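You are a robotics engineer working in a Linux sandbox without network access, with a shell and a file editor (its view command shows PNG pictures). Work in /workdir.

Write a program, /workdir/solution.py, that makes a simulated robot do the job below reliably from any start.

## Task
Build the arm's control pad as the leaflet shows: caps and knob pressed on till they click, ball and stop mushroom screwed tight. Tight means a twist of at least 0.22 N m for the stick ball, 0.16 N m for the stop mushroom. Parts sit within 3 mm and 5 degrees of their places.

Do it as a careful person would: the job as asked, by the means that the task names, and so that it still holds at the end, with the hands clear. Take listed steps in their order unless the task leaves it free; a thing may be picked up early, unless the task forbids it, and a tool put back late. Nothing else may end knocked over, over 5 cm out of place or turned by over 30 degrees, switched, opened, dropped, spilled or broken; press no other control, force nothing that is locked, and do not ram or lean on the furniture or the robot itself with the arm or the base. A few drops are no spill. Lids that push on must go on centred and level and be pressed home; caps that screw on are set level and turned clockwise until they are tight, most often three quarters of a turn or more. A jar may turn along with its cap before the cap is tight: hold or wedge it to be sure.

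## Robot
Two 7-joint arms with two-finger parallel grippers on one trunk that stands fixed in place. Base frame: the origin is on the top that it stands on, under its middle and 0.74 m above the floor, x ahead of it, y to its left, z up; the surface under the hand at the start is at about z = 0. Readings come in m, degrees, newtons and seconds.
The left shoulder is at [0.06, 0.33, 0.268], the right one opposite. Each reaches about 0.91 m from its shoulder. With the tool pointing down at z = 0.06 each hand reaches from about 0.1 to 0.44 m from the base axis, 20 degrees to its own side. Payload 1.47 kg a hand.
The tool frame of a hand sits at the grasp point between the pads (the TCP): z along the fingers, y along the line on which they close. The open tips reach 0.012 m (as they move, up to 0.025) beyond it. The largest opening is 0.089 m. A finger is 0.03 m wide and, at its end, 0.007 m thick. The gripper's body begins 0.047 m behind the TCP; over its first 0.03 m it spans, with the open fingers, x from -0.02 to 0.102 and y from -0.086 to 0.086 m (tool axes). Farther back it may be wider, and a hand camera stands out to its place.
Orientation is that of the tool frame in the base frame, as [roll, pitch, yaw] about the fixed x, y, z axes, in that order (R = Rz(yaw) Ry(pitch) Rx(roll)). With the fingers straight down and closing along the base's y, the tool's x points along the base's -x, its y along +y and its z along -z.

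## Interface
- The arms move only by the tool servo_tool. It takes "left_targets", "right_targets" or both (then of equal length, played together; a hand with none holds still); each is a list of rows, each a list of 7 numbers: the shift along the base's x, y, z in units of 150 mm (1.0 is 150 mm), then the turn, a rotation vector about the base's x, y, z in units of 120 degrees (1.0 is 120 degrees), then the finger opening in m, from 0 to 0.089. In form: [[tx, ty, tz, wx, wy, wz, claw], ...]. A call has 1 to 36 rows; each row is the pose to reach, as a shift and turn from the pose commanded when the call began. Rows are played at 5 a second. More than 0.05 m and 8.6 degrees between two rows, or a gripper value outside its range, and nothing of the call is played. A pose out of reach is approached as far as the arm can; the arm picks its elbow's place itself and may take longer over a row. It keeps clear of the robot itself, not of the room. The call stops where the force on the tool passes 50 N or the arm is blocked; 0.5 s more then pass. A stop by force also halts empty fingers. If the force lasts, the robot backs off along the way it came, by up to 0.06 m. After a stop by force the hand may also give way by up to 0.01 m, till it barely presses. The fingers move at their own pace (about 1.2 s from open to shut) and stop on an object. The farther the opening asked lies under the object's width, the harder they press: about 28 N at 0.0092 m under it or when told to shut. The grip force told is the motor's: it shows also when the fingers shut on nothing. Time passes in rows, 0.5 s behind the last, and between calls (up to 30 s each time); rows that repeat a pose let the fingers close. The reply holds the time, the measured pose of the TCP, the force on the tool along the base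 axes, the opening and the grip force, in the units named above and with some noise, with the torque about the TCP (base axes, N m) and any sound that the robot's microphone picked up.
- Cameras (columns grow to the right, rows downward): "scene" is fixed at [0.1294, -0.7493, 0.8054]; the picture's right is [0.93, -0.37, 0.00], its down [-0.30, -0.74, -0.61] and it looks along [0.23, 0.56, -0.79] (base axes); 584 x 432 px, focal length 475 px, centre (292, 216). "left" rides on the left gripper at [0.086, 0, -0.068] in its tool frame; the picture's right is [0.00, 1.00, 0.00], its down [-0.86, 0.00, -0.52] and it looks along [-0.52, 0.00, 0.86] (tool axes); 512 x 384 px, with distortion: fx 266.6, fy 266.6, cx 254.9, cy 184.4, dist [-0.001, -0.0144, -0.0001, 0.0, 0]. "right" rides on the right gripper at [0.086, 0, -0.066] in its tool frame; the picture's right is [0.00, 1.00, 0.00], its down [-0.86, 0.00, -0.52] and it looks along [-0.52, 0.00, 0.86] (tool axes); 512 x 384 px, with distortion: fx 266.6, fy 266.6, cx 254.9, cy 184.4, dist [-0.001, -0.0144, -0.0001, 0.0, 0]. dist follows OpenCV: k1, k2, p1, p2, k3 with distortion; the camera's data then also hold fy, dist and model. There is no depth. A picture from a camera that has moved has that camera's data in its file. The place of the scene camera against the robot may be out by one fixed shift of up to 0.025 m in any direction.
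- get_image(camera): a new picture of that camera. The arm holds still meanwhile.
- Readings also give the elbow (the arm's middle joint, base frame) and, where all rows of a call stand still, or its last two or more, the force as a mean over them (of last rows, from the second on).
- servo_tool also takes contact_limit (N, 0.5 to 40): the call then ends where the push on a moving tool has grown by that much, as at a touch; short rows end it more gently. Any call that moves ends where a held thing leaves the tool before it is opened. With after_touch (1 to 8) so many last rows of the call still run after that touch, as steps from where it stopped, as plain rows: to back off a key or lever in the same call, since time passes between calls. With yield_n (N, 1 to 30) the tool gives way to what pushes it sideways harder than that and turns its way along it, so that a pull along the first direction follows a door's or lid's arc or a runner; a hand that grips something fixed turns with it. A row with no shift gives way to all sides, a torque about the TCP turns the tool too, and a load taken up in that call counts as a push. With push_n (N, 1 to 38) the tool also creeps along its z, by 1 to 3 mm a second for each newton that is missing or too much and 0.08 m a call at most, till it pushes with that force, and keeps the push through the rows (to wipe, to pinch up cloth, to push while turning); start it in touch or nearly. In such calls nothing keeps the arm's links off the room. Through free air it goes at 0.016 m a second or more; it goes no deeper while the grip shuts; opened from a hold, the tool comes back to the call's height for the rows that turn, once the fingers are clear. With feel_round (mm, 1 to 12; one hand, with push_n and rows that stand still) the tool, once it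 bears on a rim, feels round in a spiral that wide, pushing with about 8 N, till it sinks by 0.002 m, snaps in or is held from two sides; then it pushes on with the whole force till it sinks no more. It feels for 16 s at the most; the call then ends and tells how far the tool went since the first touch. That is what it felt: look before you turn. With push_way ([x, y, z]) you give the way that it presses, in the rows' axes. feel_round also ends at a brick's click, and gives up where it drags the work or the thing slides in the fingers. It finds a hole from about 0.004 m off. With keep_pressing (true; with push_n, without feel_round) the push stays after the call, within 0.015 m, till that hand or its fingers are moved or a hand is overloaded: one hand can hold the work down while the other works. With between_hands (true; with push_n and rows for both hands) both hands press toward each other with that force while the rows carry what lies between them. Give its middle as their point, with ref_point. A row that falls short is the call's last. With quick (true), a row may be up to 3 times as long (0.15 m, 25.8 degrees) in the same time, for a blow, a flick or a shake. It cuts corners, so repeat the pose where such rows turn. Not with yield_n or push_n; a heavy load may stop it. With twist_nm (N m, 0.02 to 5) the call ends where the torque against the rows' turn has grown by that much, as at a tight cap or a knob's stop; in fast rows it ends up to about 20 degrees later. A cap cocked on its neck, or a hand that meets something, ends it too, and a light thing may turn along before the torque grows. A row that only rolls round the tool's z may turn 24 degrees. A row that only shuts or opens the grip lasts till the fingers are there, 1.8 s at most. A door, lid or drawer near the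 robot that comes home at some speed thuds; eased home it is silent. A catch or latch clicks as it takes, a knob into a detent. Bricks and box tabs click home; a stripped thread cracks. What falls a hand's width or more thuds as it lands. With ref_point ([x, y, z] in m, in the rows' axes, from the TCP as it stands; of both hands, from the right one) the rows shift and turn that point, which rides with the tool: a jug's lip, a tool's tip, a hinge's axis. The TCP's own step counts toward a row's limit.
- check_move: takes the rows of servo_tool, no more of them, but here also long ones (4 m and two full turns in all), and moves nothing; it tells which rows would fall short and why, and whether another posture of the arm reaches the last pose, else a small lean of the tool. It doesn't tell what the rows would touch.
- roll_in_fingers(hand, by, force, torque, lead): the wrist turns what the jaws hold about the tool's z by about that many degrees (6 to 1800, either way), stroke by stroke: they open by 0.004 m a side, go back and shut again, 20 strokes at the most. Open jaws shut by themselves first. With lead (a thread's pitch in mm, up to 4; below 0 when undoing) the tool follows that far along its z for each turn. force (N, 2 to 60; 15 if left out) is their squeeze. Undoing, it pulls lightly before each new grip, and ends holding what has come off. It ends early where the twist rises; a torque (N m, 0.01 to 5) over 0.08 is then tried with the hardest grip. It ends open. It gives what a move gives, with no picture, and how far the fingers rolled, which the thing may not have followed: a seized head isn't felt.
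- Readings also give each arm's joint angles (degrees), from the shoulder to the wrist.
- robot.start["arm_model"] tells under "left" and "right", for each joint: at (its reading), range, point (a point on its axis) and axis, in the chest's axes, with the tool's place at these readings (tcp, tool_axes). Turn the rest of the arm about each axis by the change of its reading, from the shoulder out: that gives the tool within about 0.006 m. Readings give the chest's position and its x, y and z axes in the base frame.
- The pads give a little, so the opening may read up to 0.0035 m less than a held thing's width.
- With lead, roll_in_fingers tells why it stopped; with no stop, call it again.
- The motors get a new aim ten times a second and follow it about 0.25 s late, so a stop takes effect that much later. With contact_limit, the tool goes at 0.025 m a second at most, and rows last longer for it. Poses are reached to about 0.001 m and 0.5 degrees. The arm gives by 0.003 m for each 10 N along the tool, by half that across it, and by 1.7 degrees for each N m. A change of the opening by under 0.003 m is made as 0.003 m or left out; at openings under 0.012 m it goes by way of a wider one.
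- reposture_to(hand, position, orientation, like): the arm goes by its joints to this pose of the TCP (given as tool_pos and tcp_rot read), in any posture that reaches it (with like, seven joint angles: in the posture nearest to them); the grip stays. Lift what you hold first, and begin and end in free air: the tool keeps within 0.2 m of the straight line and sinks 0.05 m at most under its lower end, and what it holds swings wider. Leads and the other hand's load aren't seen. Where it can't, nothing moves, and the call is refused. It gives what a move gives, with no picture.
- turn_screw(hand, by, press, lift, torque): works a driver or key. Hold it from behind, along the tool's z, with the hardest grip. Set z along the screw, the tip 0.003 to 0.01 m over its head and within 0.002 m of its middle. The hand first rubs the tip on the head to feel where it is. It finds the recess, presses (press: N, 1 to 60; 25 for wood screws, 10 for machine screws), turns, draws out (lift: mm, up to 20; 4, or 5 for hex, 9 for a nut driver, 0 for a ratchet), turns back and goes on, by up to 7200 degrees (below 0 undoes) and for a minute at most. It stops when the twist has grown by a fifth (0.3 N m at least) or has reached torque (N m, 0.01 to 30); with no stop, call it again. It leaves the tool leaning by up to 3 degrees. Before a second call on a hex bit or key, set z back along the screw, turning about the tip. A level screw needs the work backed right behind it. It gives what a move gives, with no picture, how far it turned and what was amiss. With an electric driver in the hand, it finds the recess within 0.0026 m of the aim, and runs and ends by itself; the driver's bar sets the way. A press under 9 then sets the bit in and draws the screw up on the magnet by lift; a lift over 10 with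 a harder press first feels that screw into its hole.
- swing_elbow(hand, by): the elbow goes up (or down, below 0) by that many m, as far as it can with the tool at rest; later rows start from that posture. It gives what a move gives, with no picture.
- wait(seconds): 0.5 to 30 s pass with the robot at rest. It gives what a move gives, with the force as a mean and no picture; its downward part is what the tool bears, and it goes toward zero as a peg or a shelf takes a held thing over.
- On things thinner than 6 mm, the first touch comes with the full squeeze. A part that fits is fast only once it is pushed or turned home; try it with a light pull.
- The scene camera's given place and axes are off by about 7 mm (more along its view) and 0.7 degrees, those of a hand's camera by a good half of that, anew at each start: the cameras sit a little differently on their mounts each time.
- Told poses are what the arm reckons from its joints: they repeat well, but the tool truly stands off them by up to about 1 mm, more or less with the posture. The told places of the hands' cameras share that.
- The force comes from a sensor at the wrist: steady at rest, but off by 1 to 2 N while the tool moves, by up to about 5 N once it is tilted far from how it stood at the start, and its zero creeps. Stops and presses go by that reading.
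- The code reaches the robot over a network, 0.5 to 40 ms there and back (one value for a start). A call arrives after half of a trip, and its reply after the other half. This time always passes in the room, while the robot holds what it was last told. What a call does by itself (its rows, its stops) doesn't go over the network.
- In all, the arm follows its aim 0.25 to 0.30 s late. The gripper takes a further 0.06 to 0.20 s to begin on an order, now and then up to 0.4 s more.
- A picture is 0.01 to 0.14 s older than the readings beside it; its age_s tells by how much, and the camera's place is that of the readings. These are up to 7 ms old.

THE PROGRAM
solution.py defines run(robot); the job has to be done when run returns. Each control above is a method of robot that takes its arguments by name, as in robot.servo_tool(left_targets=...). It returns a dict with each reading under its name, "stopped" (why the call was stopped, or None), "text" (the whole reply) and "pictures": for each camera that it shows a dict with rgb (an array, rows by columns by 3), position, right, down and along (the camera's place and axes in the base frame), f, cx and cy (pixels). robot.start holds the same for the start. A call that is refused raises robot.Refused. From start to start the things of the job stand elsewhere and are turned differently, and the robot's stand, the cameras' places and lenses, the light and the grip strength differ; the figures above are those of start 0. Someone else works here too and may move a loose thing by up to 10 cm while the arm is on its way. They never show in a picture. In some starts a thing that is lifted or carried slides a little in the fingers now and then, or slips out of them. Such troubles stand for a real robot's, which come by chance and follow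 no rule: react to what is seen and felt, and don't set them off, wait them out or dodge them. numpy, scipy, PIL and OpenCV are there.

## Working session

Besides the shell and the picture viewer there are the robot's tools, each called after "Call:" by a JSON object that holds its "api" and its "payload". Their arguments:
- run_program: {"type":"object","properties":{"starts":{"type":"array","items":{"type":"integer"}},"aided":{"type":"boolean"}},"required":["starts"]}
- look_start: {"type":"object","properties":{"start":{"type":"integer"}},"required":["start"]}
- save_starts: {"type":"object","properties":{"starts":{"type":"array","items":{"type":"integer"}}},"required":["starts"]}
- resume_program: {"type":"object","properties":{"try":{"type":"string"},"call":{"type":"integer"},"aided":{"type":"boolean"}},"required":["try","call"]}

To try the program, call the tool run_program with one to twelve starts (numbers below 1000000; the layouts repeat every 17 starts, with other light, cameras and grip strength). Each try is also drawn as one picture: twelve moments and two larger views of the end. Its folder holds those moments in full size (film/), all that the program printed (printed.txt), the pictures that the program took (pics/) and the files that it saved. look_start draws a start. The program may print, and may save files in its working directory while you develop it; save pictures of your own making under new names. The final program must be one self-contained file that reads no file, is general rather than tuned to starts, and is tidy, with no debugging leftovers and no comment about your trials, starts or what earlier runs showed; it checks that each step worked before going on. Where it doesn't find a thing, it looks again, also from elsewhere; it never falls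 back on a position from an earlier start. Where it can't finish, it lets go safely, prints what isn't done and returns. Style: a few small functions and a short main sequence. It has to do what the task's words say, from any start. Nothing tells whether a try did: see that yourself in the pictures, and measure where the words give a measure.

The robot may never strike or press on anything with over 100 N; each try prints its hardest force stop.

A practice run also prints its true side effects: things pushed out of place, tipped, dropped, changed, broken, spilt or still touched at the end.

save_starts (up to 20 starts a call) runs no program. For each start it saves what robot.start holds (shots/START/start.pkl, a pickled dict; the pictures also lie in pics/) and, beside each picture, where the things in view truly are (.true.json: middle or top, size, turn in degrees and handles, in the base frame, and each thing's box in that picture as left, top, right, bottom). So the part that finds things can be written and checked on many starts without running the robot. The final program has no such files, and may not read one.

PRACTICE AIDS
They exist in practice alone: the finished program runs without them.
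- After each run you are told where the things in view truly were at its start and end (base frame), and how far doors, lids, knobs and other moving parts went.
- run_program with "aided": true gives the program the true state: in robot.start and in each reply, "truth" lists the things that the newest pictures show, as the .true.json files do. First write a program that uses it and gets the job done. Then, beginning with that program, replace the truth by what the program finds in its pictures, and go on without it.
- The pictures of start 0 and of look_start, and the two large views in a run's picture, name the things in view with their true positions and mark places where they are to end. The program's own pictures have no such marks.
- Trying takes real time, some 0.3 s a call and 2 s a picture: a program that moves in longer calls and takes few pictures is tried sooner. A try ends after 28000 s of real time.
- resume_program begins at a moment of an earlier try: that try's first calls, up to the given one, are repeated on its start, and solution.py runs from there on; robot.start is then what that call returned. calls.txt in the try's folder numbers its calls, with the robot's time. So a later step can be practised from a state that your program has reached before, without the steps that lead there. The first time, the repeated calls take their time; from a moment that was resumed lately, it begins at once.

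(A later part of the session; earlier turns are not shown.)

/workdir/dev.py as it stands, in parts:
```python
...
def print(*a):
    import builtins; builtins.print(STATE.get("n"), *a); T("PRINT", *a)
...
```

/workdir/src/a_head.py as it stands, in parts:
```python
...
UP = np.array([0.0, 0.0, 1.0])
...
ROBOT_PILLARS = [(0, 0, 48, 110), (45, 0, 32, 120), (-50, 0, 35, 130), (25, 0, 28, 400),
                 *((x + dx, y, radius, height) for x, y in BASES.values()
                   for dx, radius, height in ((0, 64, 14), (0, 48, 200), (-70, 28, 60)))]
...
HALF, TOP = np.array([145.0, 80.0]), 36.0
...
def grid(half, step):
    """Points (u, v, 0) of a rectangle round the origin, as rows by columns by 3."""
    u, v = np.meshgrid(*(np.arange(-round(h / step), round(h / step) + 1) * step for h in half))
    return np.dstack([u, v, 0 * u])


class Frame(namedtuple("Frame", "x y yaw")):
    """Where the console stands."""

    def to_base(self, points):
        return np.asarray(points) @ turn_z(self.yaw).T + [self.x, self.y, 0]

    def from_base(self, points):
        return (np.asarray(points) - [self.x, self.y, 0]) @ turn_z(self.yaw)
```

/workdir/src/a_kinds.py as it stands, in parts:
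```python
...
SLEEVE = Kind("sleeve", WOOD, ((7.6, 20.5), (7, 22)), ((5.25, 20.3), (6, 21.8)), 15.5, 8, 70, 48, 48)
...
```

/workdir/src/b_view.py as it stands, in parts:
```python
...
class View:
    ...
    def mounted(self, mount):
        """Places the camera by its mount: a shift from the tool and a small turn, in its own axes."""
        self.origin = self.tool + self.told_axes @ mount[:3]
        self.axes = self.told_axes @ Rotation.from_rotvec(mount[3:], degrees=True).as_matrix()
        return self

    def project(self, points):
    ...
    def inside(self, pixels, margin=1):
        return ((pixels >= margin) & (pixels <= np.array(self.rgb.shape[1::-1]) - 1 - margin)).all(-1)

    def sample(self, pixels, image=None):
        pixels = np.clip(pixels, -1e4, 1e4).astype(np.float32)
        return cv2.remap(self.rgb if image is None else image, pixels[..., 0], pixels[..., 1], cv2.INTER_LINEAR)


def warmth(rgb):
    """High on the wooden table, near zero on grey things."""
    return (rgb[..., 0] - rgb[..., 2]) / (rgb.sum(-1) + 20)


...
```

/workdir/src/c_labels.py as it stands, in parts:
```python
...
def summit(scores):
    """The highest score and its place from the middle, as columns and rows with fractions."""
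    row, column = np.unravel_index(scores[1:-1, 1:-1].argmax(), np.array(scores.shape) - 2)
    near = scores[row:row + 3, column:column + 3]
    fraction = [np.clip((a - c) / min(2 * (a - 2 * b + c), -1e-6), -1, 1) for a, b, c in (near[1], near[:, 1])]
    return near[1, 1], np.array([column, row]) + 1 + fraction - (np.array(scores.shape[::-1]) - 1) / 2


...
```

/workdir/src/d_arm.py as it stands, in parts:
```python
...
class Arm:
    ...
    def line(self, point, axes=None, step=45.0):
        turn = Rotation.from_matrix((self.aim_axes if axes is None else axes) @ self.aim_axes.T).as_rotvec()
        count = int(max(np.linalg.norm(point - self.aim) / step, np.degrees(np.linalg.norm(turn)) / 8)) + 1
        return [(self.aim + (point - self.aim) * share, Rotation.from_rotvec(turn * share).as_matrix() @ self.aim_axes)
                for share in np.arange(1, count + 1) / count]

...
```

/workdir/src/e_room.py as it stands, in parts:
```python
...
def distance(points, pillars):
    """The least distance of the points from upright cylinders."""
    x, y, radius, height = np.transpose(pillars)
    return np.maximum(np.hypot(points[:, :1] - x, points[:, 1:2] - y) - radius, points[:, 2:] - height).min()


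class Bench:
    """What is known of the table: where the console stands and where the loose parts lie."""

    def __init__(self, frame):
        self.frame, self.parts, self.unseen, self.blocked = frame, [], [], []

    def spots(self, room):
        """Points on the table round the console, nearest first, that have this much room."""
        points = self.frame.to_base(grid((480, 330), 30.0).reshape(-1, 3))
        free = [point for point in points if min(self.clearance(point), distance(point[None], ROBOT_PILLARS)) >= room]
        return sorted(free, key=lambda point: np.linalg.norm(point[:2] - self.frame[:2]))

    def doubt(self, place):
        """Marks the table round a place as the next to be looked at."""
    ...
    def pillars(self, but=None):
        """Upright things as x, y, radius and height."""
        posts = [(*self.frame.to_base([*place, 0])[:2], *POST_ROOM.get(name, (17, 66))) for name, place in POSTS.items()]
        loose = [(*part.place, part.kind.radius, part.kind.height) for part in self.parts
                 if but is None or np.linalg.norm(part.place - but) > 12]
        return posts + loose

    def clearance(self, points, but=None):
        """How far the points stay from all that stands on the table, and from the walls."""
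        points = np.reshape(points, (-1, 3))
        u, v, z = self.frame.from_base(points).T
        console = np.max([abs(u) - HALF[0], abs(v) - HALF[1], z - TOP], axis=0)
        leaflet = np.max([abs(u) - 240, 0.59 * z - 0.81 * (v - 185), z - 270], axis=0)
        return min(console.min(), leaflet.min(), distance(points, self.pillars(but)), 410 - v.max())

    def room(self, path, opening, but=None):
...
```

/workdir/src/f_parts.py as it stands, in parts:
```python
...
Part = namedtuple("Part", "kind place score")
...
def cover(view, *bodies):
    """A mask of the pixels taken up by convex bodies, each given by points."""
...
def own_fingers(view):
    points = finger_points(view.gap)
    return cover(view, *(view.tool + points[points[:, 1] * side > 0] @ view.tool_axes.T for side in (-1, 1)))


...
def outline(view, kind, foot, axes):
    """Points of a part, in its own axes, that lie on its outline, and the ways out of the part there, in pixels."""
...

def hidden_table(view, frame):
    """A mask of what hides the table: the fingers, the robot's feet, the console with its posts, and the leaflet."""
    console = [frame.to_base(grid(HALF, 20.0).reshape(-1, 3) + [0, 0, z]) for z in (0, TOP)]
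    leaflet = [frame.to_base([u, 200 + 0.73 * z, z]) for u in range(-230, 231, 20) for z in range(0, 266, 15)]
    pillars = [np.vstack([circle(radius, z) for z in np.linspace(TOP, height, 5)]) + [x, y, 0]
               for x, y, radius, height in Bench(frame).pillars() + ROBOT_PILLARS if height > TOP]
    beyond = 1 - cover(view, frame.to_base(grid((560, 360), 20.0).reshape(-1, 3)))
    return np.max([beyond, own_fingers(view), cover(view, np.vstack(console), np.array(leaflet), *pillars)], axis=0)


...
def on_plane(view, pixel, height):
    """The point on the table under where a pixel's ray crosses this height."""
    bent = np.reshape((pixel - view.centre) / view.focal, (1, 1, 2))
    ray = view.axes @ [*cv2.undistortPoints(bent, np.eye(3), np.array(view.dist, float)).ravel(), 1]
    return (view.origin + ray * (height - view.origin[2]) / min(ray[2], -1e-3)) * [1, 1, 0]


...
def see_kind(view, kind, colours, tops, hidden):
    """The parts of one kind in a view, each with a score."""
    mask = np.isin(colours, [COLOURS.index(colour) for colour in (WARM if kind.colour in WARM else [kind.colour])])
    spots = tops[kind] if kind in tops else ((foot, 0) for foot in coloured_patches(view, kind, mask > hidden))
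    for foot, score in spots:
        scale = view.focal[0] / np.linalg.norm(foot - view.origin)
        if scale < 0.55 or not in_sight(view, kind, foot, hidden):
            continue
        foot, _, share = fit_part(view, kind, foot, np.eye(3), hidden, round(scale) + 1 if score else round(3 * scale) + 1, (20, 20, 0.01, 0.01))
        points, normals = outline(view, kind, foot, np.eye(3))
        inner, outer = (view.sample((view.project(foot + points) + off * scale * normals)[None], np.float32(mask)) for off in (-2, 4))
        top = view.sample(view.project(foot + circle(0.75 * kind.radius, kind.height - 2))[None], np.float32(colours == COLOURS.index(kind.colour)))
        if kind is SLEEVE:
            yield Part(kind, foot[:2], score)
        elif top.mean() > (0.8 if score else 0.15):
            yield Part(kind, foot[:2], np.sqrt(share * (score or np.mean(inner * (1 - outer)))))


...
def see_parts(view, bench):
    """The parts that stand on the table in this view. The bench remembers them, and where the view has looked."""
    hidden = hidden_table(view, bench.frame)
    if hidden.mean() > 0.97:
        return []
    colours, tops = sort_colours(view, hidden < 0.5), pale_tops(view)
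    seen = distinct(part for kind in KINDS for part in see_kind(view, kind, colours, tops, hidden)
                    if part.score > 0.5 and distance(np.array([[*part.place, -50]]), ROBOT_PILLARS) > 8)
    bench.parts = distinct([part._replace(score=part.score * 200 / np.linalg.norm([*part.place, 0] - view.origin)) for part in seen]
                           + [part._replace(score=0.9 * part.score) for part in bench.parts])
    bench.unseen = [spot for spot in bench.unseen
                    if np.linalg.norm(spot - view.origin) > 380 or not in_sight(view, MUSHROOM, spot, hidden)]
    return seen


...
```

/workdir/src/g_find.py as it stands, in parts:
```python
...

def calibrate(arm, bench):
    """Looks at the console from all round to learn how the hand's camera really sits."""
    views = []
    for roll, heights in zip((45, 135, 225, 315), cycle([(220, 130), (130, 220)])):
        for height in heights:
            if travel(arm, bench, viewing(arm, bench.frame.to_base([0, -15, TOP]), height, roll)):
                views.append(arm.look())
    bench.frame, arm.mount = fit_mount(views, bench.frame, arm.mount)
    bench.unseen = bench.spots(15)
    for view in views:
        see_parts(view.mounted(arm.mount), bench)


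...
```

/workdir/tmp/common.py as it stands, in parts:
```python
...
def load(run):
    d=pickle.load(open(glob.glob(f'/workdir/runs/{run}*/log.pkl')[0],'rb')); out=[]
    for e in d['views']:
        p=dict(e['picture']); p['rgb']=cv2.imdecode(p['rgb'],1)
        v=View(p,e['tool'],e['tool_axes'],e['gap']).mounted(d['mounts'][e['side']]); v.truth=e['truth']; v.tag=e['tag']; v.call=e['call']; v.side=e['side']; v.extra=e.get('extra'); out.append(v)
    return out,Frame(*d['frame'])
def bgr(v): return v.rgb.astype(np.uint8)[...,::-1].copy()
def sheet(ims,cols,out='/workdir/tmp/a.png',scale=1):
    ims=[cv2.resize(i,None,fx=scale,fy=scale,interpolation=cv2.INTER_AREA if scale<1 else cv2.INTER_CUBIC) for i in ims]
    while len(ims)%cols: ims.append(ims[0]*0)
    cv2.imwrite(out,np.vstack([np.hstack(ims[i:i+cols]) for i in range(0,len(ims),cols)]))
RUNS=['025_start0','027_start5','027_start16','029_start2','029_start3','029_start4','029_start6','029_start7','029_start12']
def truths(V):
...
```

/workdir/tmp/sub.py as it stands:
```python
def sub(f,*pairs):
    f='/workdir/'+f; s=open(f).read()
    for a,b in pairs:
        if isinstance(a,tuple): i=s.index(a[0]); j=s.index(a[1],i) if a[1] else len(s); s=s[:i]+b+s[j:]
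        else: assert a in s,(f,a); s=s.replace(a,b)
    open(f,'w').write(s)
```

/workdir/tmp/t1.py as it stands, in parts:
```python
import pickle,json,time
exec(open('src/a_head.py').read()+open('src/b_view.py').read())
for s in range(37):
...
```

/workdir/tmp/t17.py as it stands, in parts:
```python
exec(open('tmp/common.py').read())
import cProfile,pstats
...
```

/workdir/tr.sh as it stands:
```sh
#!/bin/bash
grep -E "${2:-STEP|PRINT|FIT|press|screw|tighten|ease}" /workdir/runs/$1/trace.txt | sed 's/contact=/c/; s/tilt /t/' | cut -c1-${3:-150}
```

```bash
cd /workdir; sed -n '139p;146p;153p' runs/032_start0/calls.txt | cut -c1-600; ls runs/032_start0; ./tr.sh 031_start6 . 190 | grep -B6 -A3 -E "thud|left the|no longer|PRINT" | head -90
```

```text
139 205.5 s servo_tool
146 213.2 s servo_tool
153 224.1 s servo_tool
calls.txt
film
film.png
log.pkl
pics
printed.txt
solution.py
trace.txt
183 331 l fetch/take T [-203.1   57.5   28. ] f [-0.5 -0.3 -0. ] tz 0.0 g 42.5 t0.1 c5  
184 333 l fetch/take/grip T [-203.1   57.7   28.7] f [-0.4 -0.7  1.2] tz 0.0 g 21.1 t0.1  
185 334 l fetch/take/look T [-203.1   57.6   28.7] f [-0.3 -0.6  1.2] tz 0.0 g 21.1 t0.1  
186 LOOK 31 fetch/take
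   FIT fetch/take dust disc shift(tool) [-0.26 -0.34  0.  ] in tool [-0.08 -0.03 28.7 ] t0.0 share 1.0
187 335 l fetch/take/lift F [-202.7   57.5  110.6] f [-0.4 -0.  -0.4] tz 0.0 g 21.1 t0.1  
189 337 l go_over F [-168.9   39.9  111. ] f [-0.5 -0.1  0.1] tz 0.0 g 5.3 t0.3 row 6 (): the held thing left the tool; the commanded pose is now the  heard: thud stopped in row 6 (left hand
PRINT > servo_tool ['heard: thud', 'stopped in row 6 (left hand): the held thing left the tool; the commanded pose is now the measured one'] stopped in row 6 (left hand): the held thing left
PRINT dust disc for MOVE: the left arm was stopped on its way (stopped in row 6 (left hand): the held thing left the tool; the commanded pose is now the measured one)
191 339 l fetch/search T [ -2.2 149.4 220.1] f [-0.5  0.2 -0.1] tz -0.01 g 88.9 t0.0  
192 340 l fetch/search/look T [ -2.7 149.2 220. ] f [-0.4  0.2 -0.1] tz 0.0 g 88.9 t0.0  
193 LOOK 32 fetch/search
--
   FIT fetch/take sleeve shift(tool) [-0.27 -0.23  0.  ] in tool [ 0.07 -0.08 33.  ] t0.0 share 0.76
246 418 l fetch/take/lift F [ 162.  -154.7  106.9] f [-0.6  0.2 -0.3] tz 0.0 g 15.6 t0.2  
248 422 l go_over F [-85.6 -23.  107.3] f [0.4 0.5 0.1] tz -0.01 g 15.6 t0.2  
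249 423 l go_over/look F [-85.2 -23.  107.2] f [ 0.1  0.6 -0.1] tz -0.01 g 15.6 t0.3  
250 LOOK 43 go_over
   FIT check_hold sleeve shift(tool) [ 1.29  0.35 -0.  ] in tool [ 1.36  0.28 33.  ] t0.3 share 0.43
PRINT sleeve for MOVE: the sleeve has moved in the fingers
252 428 l recover/set_down F [-120.3 -179.7  106.8] f [-0.3 -0.2 -0.2] tz 0.0 g 15.6 t0.4  
253 429 l recover/set_down F [-120.3 -180.3   15.5] f [-0.7 -0.3 -0.2] tz 0.0 g 15.6 t0.4  
254 433 l recover/set_down F [-119.6 -180.2    0.1] f [-0.4 -0.3 -0.2] tz -0.01 g 15.6 t0.4 c2.5 row 18 (): touch by as much as was asked; the commanded pose now lies  
--
   FIT fetch/take sleeve shift(tool) [ 0.31 -0.1  -0.  ] in tool [-0.63  0.1  33.7 ] t0.0 share 0.72
268 451 l fetch/take/lift F [-120.5 -180.4  106.4] f [-0.5 -0.3 -0.2] tz -0.01 g 15.2 t0.3  
270 455 l go_over F [-85.4 -22.9 106.3] f [ 0.1  0.6 -0.3] tz -0.01 g 15.2 t0.1  
271 456 l go_over/look F [-85.4 -23.  106.3] f [ 0.1  0.6 -0.3] tz -0.02 g 15.2 t0.1  
272 LOOK 47 go_over
   FIT check_hold sleeve shift(tool) [ 1.38 -0.82 -0.  ] in tool [ 0.75 -0.72 33.7 ] t0.2 share 0.49
PRINT sleeve for MOVE: the sleeve has moved in the fingers
274 461 l recover/set_down F [-119.2 -180.4  106.3] f [-0.4 -0.2 -0.2] tz -0.01 g 15.2 t0.2  
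275 462 l recover/set_down F [-119.  -180.8   14.4] f [-0.5 -0.4 -0.1] tz 0.0 g 15.2 t0.2  
276 467 l recover/set_down F [-119.4 -180.1   -2.3] f [-0.2 -0.1  0.2] tz 0.0 g 15.2 t0.2 c2.5 row 21 (): touch by as much as was asked; the commanded pose now lies  
--
   FIT fetch/take sleeve shift(tool) [-0.44  0.51  0.  ] in tool [-0.83  0.09 33.  ] t0.0 share 0.79
290 484 l fetch/take/lift F [-118.9 -180.4  107. ] f [-0.3 -0.4 -0.2] tz 0.0 g 15.2 t0.0  
292 488 l go_over F [-85.4 -22.7 106.9] f [-0.   0.6 -0.1] tz -0.01 g 15.2 t0.2  
293 489 l go_over/look F [-85.5 -22.8 106.8] f [-0.1  0.6 -0.3] tz -0.01 g 15.2 t0.2  
294 LOOK 51 go_over
   FIT check_hold sleeve shift(tool) [ 1.36 -0.92 -0.  ] in tool [ 0.54 -0.83 33.  ] t0.2 share 0.56
PRINT sleeve for MOVE: the sleeve has moved in the fingers
296 493 l recover/set_down F [-142.6 -137.3  107.7] f [ 0.1 -0.1 -0. ] tz -0.01 g 0.0 t0.5 row 15 (): the held thing left the tool; the commanded pose is now the heard: thud stopped in row 1
PRINT > servo_tool ['heard: thud', 'stopped in row 15 (left hand): the held thing left the tool; the commanded pose is now the measured one'] stopped in row 15 (left hand): the held thing le
PRINT ^^^^^^^^^^^^^^^
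  File "solution.py", line 458, in travel
    raise Trouble(f"the {arm.side} arm was stopped on its way ({arm.stopped})")
<run_path>.Trouble: the left arm was stopped on its way (stopped in row 15 (left hand): the held thing left the tool; the commanded pose is now the measured one)
```

```bash
cd /workdir; cat > tmp/t15.py <<'EOF'
exec(open('tmp/common.py').read())
V,f=load(sys.argv[1]); ims=[]
for i in map(int,sys.argv[2:]):
    a=bgr(V[i]); cv2.putText(a,f'{i} {V[i].tag.split("/")[-1]}',(4,16),0,.55,(0,255,255)); ims.append(a)
sheet(ims,3 if len(ims)>4 else 2,scale=1)
EOF
python3 tmp/t15.py 032_start2 26 27 28 29 30 81; ls shots/0 shots/0/pics; python3 - <<'EOF'
import json,glob,numpy as np
for s in range(17):
    T={}
    for f in glob.glob(f'/workdir/shots/{s}/pics/*.true.json'):
        d=json.load(open(f))
        for t in (d if isinstance(d,list) else d['things']): T[t['name']]=t
    c=T.get('pad console')
    if c: print(s,c['centre'],[round(float(np.hypot(c['centre'][0]-.06,c['centre'][1]-y)),3) for y in (.33,-.33)], [k for k in T if 'button' not in k and 'stick' not in k and 'stop' not in k])
EOF
```

```text
shots/0:
pics
start.pkl

shots/0/pics:
000_left.json
000_left.png
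000_left.true.json
000_right.json
000_right.png
000_right.true.json
000_scene.json
000_scene.png
000_scene.true.json
0 [0.352, -0.195, 0.04] [0.601, 0.322] ['pad console', 'dust disc', 'speed knob']
1 [0.354, 0.194, 0.04] [0.324, 0.601] ['pad console', 'dust disc', 'speed knob']
2 [0.36, -0.25, 0.04] [0.653, 0.31] ['pad console', 'dust disc']
3 [0.356, -0.3, 0.04] [0.696, 0.298] ['pad console', 'dust disc', 'speed knob']
4 [0.352, -0.212, 0.04] [0.616, 0.315] ['pad console', 'dust disc']
5 [0.316, 0.163, 0.04] [0.306, 0.556] ['pad console', 'dust disc', 'speed knob']
6 [0.348, 0.111, 0.04] [0.362, 0.527] ['pad console', 'dust disc']
7 [0.34, -0.221, 0.04] [0.618, 0.3] ['pad console', 'dust disc']
8 [0.354, -0.201, 0.04] [0.607, 0.321] ['pad console', 'dust disc', 'speed knob']
9 [0.36, -0.2, 0.04] [0.609, 0.327] ['pad console', 'dust disc', 'speed knob']
10 [0.354, -0.229, 0.04] [0.632, 0.311] ['pad console', 'dust disc', 'speed knob', 'leaflet']
11 [0.346, -0.211, 0.04] [0.612, 0.31] ['pad console', 'dust disc', 'speed knob']
12 [0.325, 0.17, 0.04] [0.31, 0.566] ['pad console', 'dust disc', 'speed knob', 'leaflet']
13 [0.309, 0.176, 0.04] [0.293, 0.564] ['pad console', 'dust disc', 'speed knob']
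14 [0.336, 0.094, 0.04] [0.363, 0.506] ['pad console', 'dust disc']
15 [0.36, -0.2, 0.04] [0.609, 0.327] ['pad console', 'dust disc', 'speed knob']
16 [0.292, -0.063, 0.04] [0.456, 0.354] ['pad console', 'dust disc', 'speed knob']
```

View /workdir/tmp/a.png

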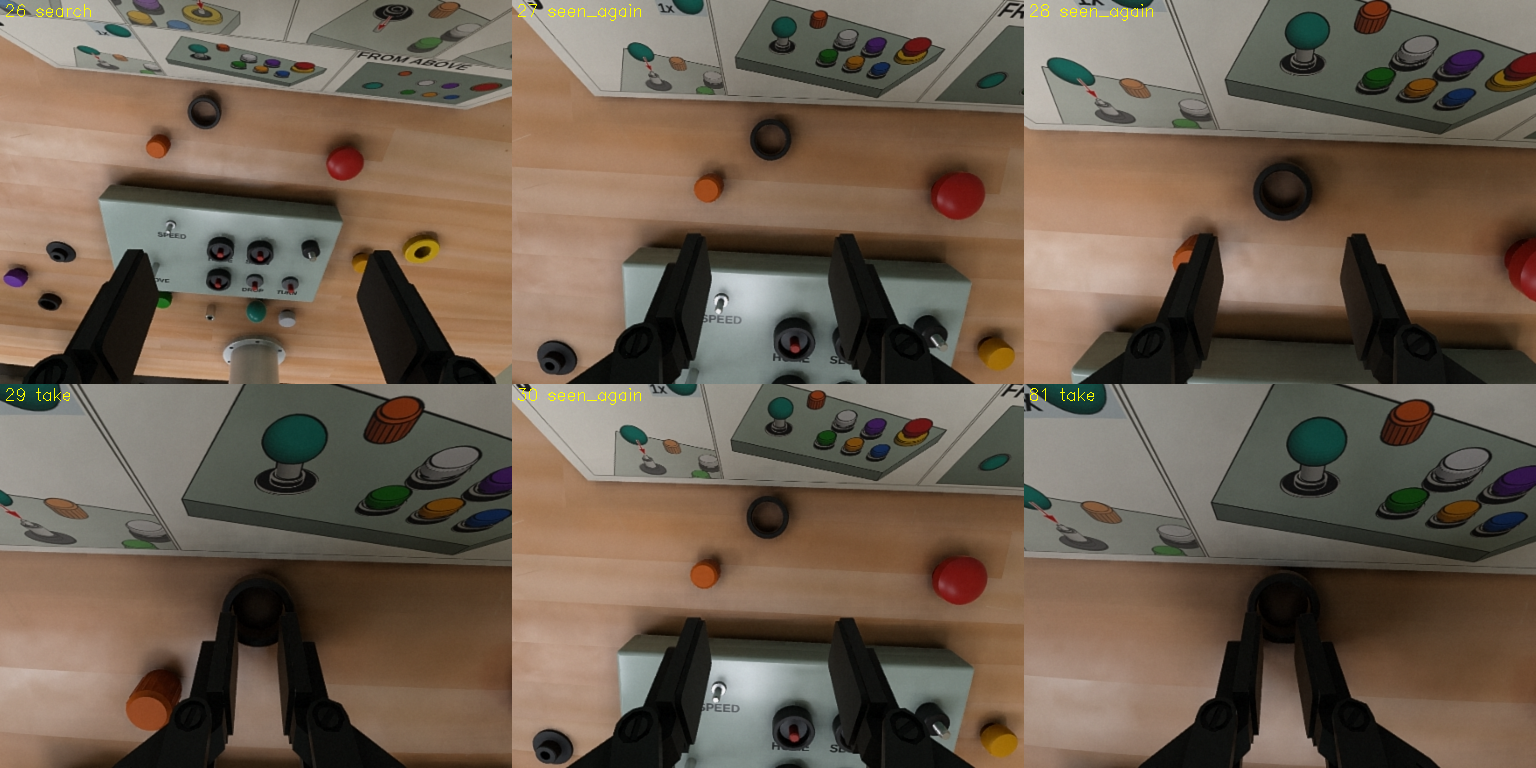

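```bash
cd /workdir; python3 - <<'EOF'
import json,glob,numpy as np
for s in range(37):
    for f in glob.glob(f'/workdir/shots/{s}/pics/*.true.json'):
        d=json.load(open(f))
        for t in (d if isinstance(d,list) else d['things']):
            if t['name']=='leaflet': print(s,t)
EOF
cat > tmp/t16.py <<'EOF'
exec(open('tmp/common.py').read())
ims=[]
for run in ['030_start1','030_start3','031_start6','031_start16','032_start0','032_start2','029_start4','029_start7','029_start12','027_start5']:
    V,f=load(run); W=[v for v in V if 'calib' in v.tag]
    f=Frame(*W[-1].extra['frame']) if W[-1].extra and W[-1].extra.get('frame') else f
    P=f.to_base(grid((300,90),1.0)+[0,210,0]); acc=0; n=0
    for v in W:
        px=v.project(P); w=v.inside(px)*(1-v.sample(px,np.maximum(own_fingers(v),cover(v,f.to_base(grid(HALF,20.).reshape(-1,3)+[0,0,TOP])))))*(((P-v.origin)@v.axes[:,2])>20)
        acc=acc+v.sample(px)*w[...,None]; n=n+w
    im=(acc/np.maximum(n,1e-3)[...,None]).astype(np.uint8)[::-1,:,::-1].copy(); cv2.putText(im,f'{run} {len(W)} yaw {f.yaw:.1f}',(4,170),0,.5,(0,255,255)); ims.append(im)
sheet(ims,2)
EOF
python3 tmp/t16.py
```

```text
10 {'name': 'leaflet', 'centre': [0.664, -0.224, 0.133], 'size': [0.42, 0.193, 0.265], 'yaw': -94.0, 'tilt': 0, 'foot_top_z': [0.0, 0.265], 'box': [240, 74, 341, 171]}
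10 {'name': 'leaflet', 'centre': [0.664, -0.224, 0.133], 'size': [0.42, 0.193, 0.265], 'yaw': -94.0, 'tilt': 0, 'foot_top_z': [0.0, 0.265], 'box': [279, 192, 530, 393]}
10 {'name': 'leaflet', 'centre': [0.664, -0.224, 0.133], 'size': [0.42, 0.193, 0.265], 'yaw': -94.0, 'tilt': 0, 'foot_top_z': [0.0, 0.265], 'box': [-20, 180, 286, 393]}
12 {'name': 'leaflet', 'centre': [0.545, -0.014, 0.133], 'size': [0.42, 0.193, 0.265], 'yaw': -134.0, 'tilt': 0, 'foot_top_z': [0.0, 0.265], 'box': [78, 35, 246, 247]}
12 {'name': 'leaflet', 'centre': [0.545, -0.014, 0.133], 'size': [0.42, 0.193, 0.265], 'yaw': -134.0, 'tilt': 0, 'foot_top_z': [0.0, 0.265], 'box': [-18, 49, 334, 393]}
12 {'name': 'leaflet', 'centre': [0.545, -0.014, 0.133], 'size': [0.42, 0.193, 0.265], 'yaw': -134.0, 'tilt': 0, 'foot_top_z': [0.0, 0.265], 'box': [-20, 165, 109, 392]}
20 {'name': 'leaflet', 'centre': [0.639, -0.291, 0.133], 'size': [0.42, 0.193, 0.265], 'yaw': -89.0, 'tilt': 0, 'foot_top_z': [0.0, 0.265], 'box': [200, 0, 388, 142]}
20 {'name': 'leaflet', 'centre': [0.639, -0.291, 0.133], 'size': [0.42, 0.193, 0.265], 'yaw': -89.0, 'tilt': 0, 'foot_top_z': [0.0, 0.265], 'box': [237, 184, 530, 393]}
20 {'name': 'leaflet', 'centre': [0.639, -0.291, 0.133], 'size': [0.42, 0.193, 0.265], 'yaw': -89.0, 'tilt': 0, 'foot_top_z': [0.0, 0.265], 'box': [-20, 160, 210, 378]}
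21 {'name': 'leaflet', 'centre': [0.673, -0.206, 0.133], 'size': [0.42, 0.193, 0.265], 'yaw': -93.0, 'tilt': 0, 'foot_top_z': [0.0, 0.265], 'box': [99, 0, 292, 207]}
21 {'name': 'leaflet', 'centre': [0.673, -0.206, 0.133], 'size': [0.42, 0.193, 0.265], 'yaw': -93.0, 'tilt': 0, 'foot_top_z': [0.0, 0.265], 'box': [248, 187, 530, 393]}
21 {'name': 'leaflet', 'centre': [0.673, -0.206, 0.133], 'size': [0.42, 0.193, 0.265], 'yaw': -93.0, 'tilt': 0, 'foot_top_z': [0.0, 0.265], 'box': [-20, 165, 248, 393]}
26 {'name': 'leaflet', 'centre': [0.648, -0.252, 0.133], 'size': [0.42, 0.193, 0.265], 'yaw': -89.0, 'tilt': 0, 'foot_top_z': [0.0, 0.265], 'box': [31, 15, 227, 252]}
26 {'name': 'leaflet', 'centre': [0.648, -0.252, 0.133], 'size': [0.42, 0.193, 0.265], 'yaw': -89.0, 'tilt': 0, 'foot_top_z': [0.0, 0.265], 'box': [277, 200, 530, 393]}
26 {'name': 'leaflet', 'centre': [0.648, -0.252, 0.133], 'size': [0.42, 0.193, 0.265], 'yaw': -89.0, 'tilt': 0, 'foot_top_z': [0.0, 0.265], 'box': [-20, 170, 244, 393]}
27 {'name': 'leaflet', 'centre': [0.664, -0.224, 0.133], 'size': [0.42, 0.193, 0.265], 'yaw': -94.0, 'tilt': 0, 'foot_top_z': [0.0, 0.265], 'box': [217, 0, 407, 124]}
27 {'name': 'leaflet', 'centre': [0.664, -0.224, 0.133], 'size': [0.42, 0.193, 0.265], 'yaw': -94.0, 'tilt': 0, 'foot_top_z': [0.0, 0.265], 'box': [229, 196, 530, 393]}
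27 {'name': 'leaflet', 'centre': [0.664, -0.224, 0.133], 'size': [0.42, 0.193, 0.265], 'yaw': -94.0, 'tilt': 0, 'foot_top_z': [0.0, 0.265], 'box': [-20, 173, 267, 393]}
29 {'name': 'leaflet', 'centre': [0.545, -0.014, 0.133], 'size': [0.42, 0.193, 0.265], 'yaw': -134.0, 'tilt': 0, 'foot_top_z': [0.0, 0.265], 'box': [64, 71, 231, 265]}
29 {'name': 'leaflet', 'centre': [0.545, -0.014, 0.133], 'size': [0.42, 0.193, 0.265], 'yaw': -134.0, 'tilt': 0, 'foot_top_z': [0.0, 0.265], 'box': [-18, 56, 341, 383]}
29 {'name': 'leaflet', 'centre': [0.545, -0.014, 0.133], 'size': [0.42, 0.193, 0.265], 'yaw': -134.0, 'tilt': 0, 'foot_top_z': [0.0, 0.265], 'box': [-20, 172, 75, 341]}
35 {'name': 'leaflet', 'centre': [0.559, -0.022, 0.133], 'size': [0.42, 0.193, 0.265], 'yaw': -137.0, 'tilt': 0, 'foot_top_z': [0.0, 0.265], 'box': [21, 53, 213, 259]}
35 {'name': 'leaflet', 'centre': [0.559, -0.022, 0.133], 'size': [0.42, 0.193, 0.265], 'yaw': -137.0, 'tilt': 0, 'foot_top_z': [0.0, 0.265], 'box': [-15, -2, 348, 369]}
35 {'name': 'leaflet', 'centre': [0.559, -0.022, 0.133], 'size': [0.42, 0.193, 0.265], 'yaw': -137.0, 'tilt': 0, 'foot_top_z': [0.0, 0.265], 'box': [-20, 201, 70, 358]}
```

View /workdir/tmp/a.png

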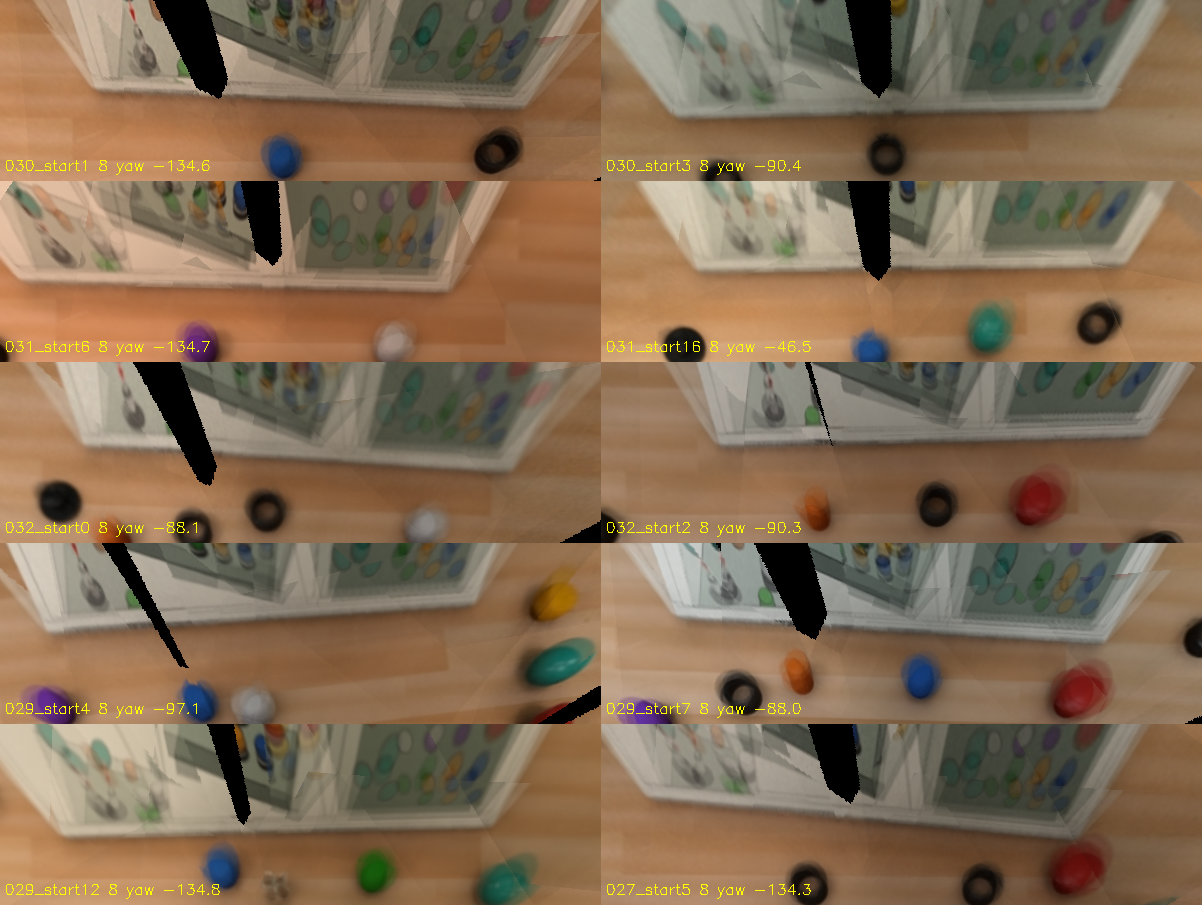

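```bash
cd /workdir; cat tmp/sub.py; cp -r src tmp/src_032; cat > tmp/e1.py <<'EOF'
exec(open('tmp/sub.py').read())
sub('src/a_head.py',
 ('"""Where the console stands."""','"""Where the console or the leaflet stands."""'))
sub('src/e_room.py',
 ('''    """What is known of the table: where the console stands and where the loose parts lie."""

    def __init__(self, frame):
        self.frame, self.parts, self.unseen, self.blocked = frame, [], [], []
''','''    """What is known of the table: where the console and the leaflet stand and where the loose parts lie."""

    def __init__(self, frame):
        self.frame, self.parts, self.unseen, self.blocked = frame, [], [], []
        self.leaflet = Frame(*frame.to_base([0, 180, 0])[:2], frame.yaw)
'''),
 ('''        leaflet = np.max([abs(u) - 240, 0.59 * z - 0.81 * (v - 185), z - 270], axis=0)
        return min(console.min(), leaflet.min(), distance(points, self.pillars(but)), 410 - v.max())
''','''        along, behind, _ = self.leaflet.from_base(points).T
        leaflet = np.max([abs(along) - 225, 0.59 * z - 0.81 * (behind + 4), z - 270], axis=0)
        return min(console.min(), leaflet.min(), distance(points, self.pillars(but)), 410 - v.max())
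'''))
sub('src/f_parts.py',
 ('def hidden_table(view, frame):','def hidden_table(view, bench):'),
 ('''    console = [frame.to_base(grid(HALF, 20.0)''','''    console = [bench.frame.to_base(grid(HALF, 5.0)'''),
 ('leaflet = [frame.to_base([u, 200 + 0.73 * z, z]) for u in range(-230, 231, 20) for z in range(0, 266, 15)]',
  'leaflet = bench.leaflet.to_base([(u, 0.73 * z, z) for u in range(-210, 211, 20) for z in range(0, 271, 15)])'),
 ('Bench(frame).pillars() + ROBOT_PILLARS','bench.pillars() + ROBOT_PILLARS'),
 ('beyond = 1 - cover(view, frame.to_base','beyond = 1 - cover(view, bench.frame.to_base'),
 ('np.array(leaflet), *pillars','leaflet, *pillars'),
 ('hidden = hidden_table(view, bench.frame)','hidden = hidden_table(view, bench)'),
 ('''round(3 * scale) + 1, (20, 20, 0.01, 0.01))
        points, normals = outline(view, kind, foot, np.eye(3))
''','''round(3 * scale) + 1, (20, 20, 0.5, 0.01))
        points, normals = outline(view, kind, foot, np.eye(3))
'''),
 ('''        if kind is SLEEVE:
            yield Part(kind, foot[:2], score)
        elif top.mean() > (0.8 if score else 0.15):
            yield Part(kind, foot[:2], np.sqrt''','''        place = on_plane(view, view.project(foot + UP * kind.height / 2), kind.height / 2)[:2]
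        if kind is SLEEVE:
            yield Part(kind, place, score)
        elif top.mean() > (0.8 if score else 0.15):
            yield Part(kind, place, np.sqrt'''))
sub('src/g_find.py',
 ('def calibrate(arm, bench):','''def find_leaflet(views, frame, step=2.0):
    """The middle of the leaflet's foot: a straight edge behind the console at which the wood ends."""
    kernel = -np.sign(grid((212, 10), step)[..., 1])
    masks, found = [1 - own_fingers(view) for view in views], []
    for yaw in frame.yaw + np.arange(-12, 12.1, 1.0):
        points = Frame(*frame.to_base([0, 205, 0])[:2], yaw).to_base(grid((330, 70), step))
        total, count = np.zeros((2, *points.shape[:2]))
        for view, mask in zip(views, masks):
            pixels = view.project(points)
            seen = view.inside(pixels) * view.sample(pixels, mask)
            total, count = total + seen * warmth(view.sample(pixels)), count + seen
        warm = (total + 0.01 * total.sum() / count.sum()) / (count + 0.01)
        score, shift = summit(cv2.matchTemplate(np.float32(warm), np.float32(kernel), cv2.TM_CCORR))
        found.append((score, Frame(*Frame(*points.mean((0, 1))[:2], yaw).to_base([*shift * step, 0])[:2], yaw)))
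    return max(found)[1]


def calibrate(arm, bench):'''),
 ('''    bench.unseen = bench.spots(15)
    for view in views:
        see_parts(view.mounted(arm.mount), bench)
''','''    bench.leaflet = find_leaflet([view.mounted(arm.mount) for view in views], bench.frame)
    bench.unseen = bench.spots(15)
    for view in views:
        see_parts(view, bench)
'''))
EOF
python3 tmp/e1.py; cat >> tmp/t16.py <<'EOF'
EOF
python3 - <<'EOF'
s=open('/workdir/tmp/t16.py').read()
s=s.replace("; ims.append(im)","""; t0=time.time(); L=find_leaflet(W,f); e=f.from_base(L.to_base([[-212,0,0],[212,0,0]])); print(run,np.array(L),f.from_base([L.x,L.y,0]),L.yaw-f.yaw,time.time()-t0); cv2.line(im,*[(int(300+p[0]),int(300-p[1])) for p in e],(0,255,0)); ims.append(im)""")
open('/workdir/tmp/t16.py','w').write(s)
EOF
python3 tmp/t16.py
```

```text
def sub(f,*pairs):
    f='/workdir/'+f; s=open(f).read()
    for a,b in pairs:
        if isinstance(a,tuple): i=s.index(a[0]); j=s.index(a[1],i) if a[1] else len(s); s=s[:i]+b+s[j:]
        else: assert a in s,(f,a); s=s.replace(a,b)
    open(f,'w').write(s)
030_start1 [ 497.76   47.52 -137.58] [  6.62 200.06   0.  ] -3.0 0.7826085090637207
030_start3 [ 544.14 -284.65  -89.4 ] [-19.08 185.79   0.  ] 1.0 0.7733199596405029
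031_start6 [ 531.38   20.45 -135.66] [-64.89 193.67   0.  ] -1.0 0.8299214839935303
031_start16 [454.68  73.93 -45.49] [ 11.92 211.57   0.  ] 1.0 0.800222635269165
032_start0 [ 556.95 -180.37  -92.1 ] [ -7.15 202.75   0.  ] -4.0 0.8195016384124756
032_start2 [ 577.28 -282.24  -89.3 ] [ 30.11 219.75   0.  ] 1.0 0.7817039489746094
029_start4 [ 579.11 -201.83  -93.09] [-37.47 223.37   0.  ] 4.0 0.7654139995574951
029_start7 [ 552.24 -200.98  -91.03] [-12.8  211.63   0.  ] -3.0 0.7806651592254639
029_start12 [ 481.91   54.02 -133.79] [-27.64 191.28   0.  ] 1.0 0.8017308712005615
027_start5 [ 475.96   34.12 -140.27] [-19.39 202.5    0.  ] -6.0 0.8126347064971924
```

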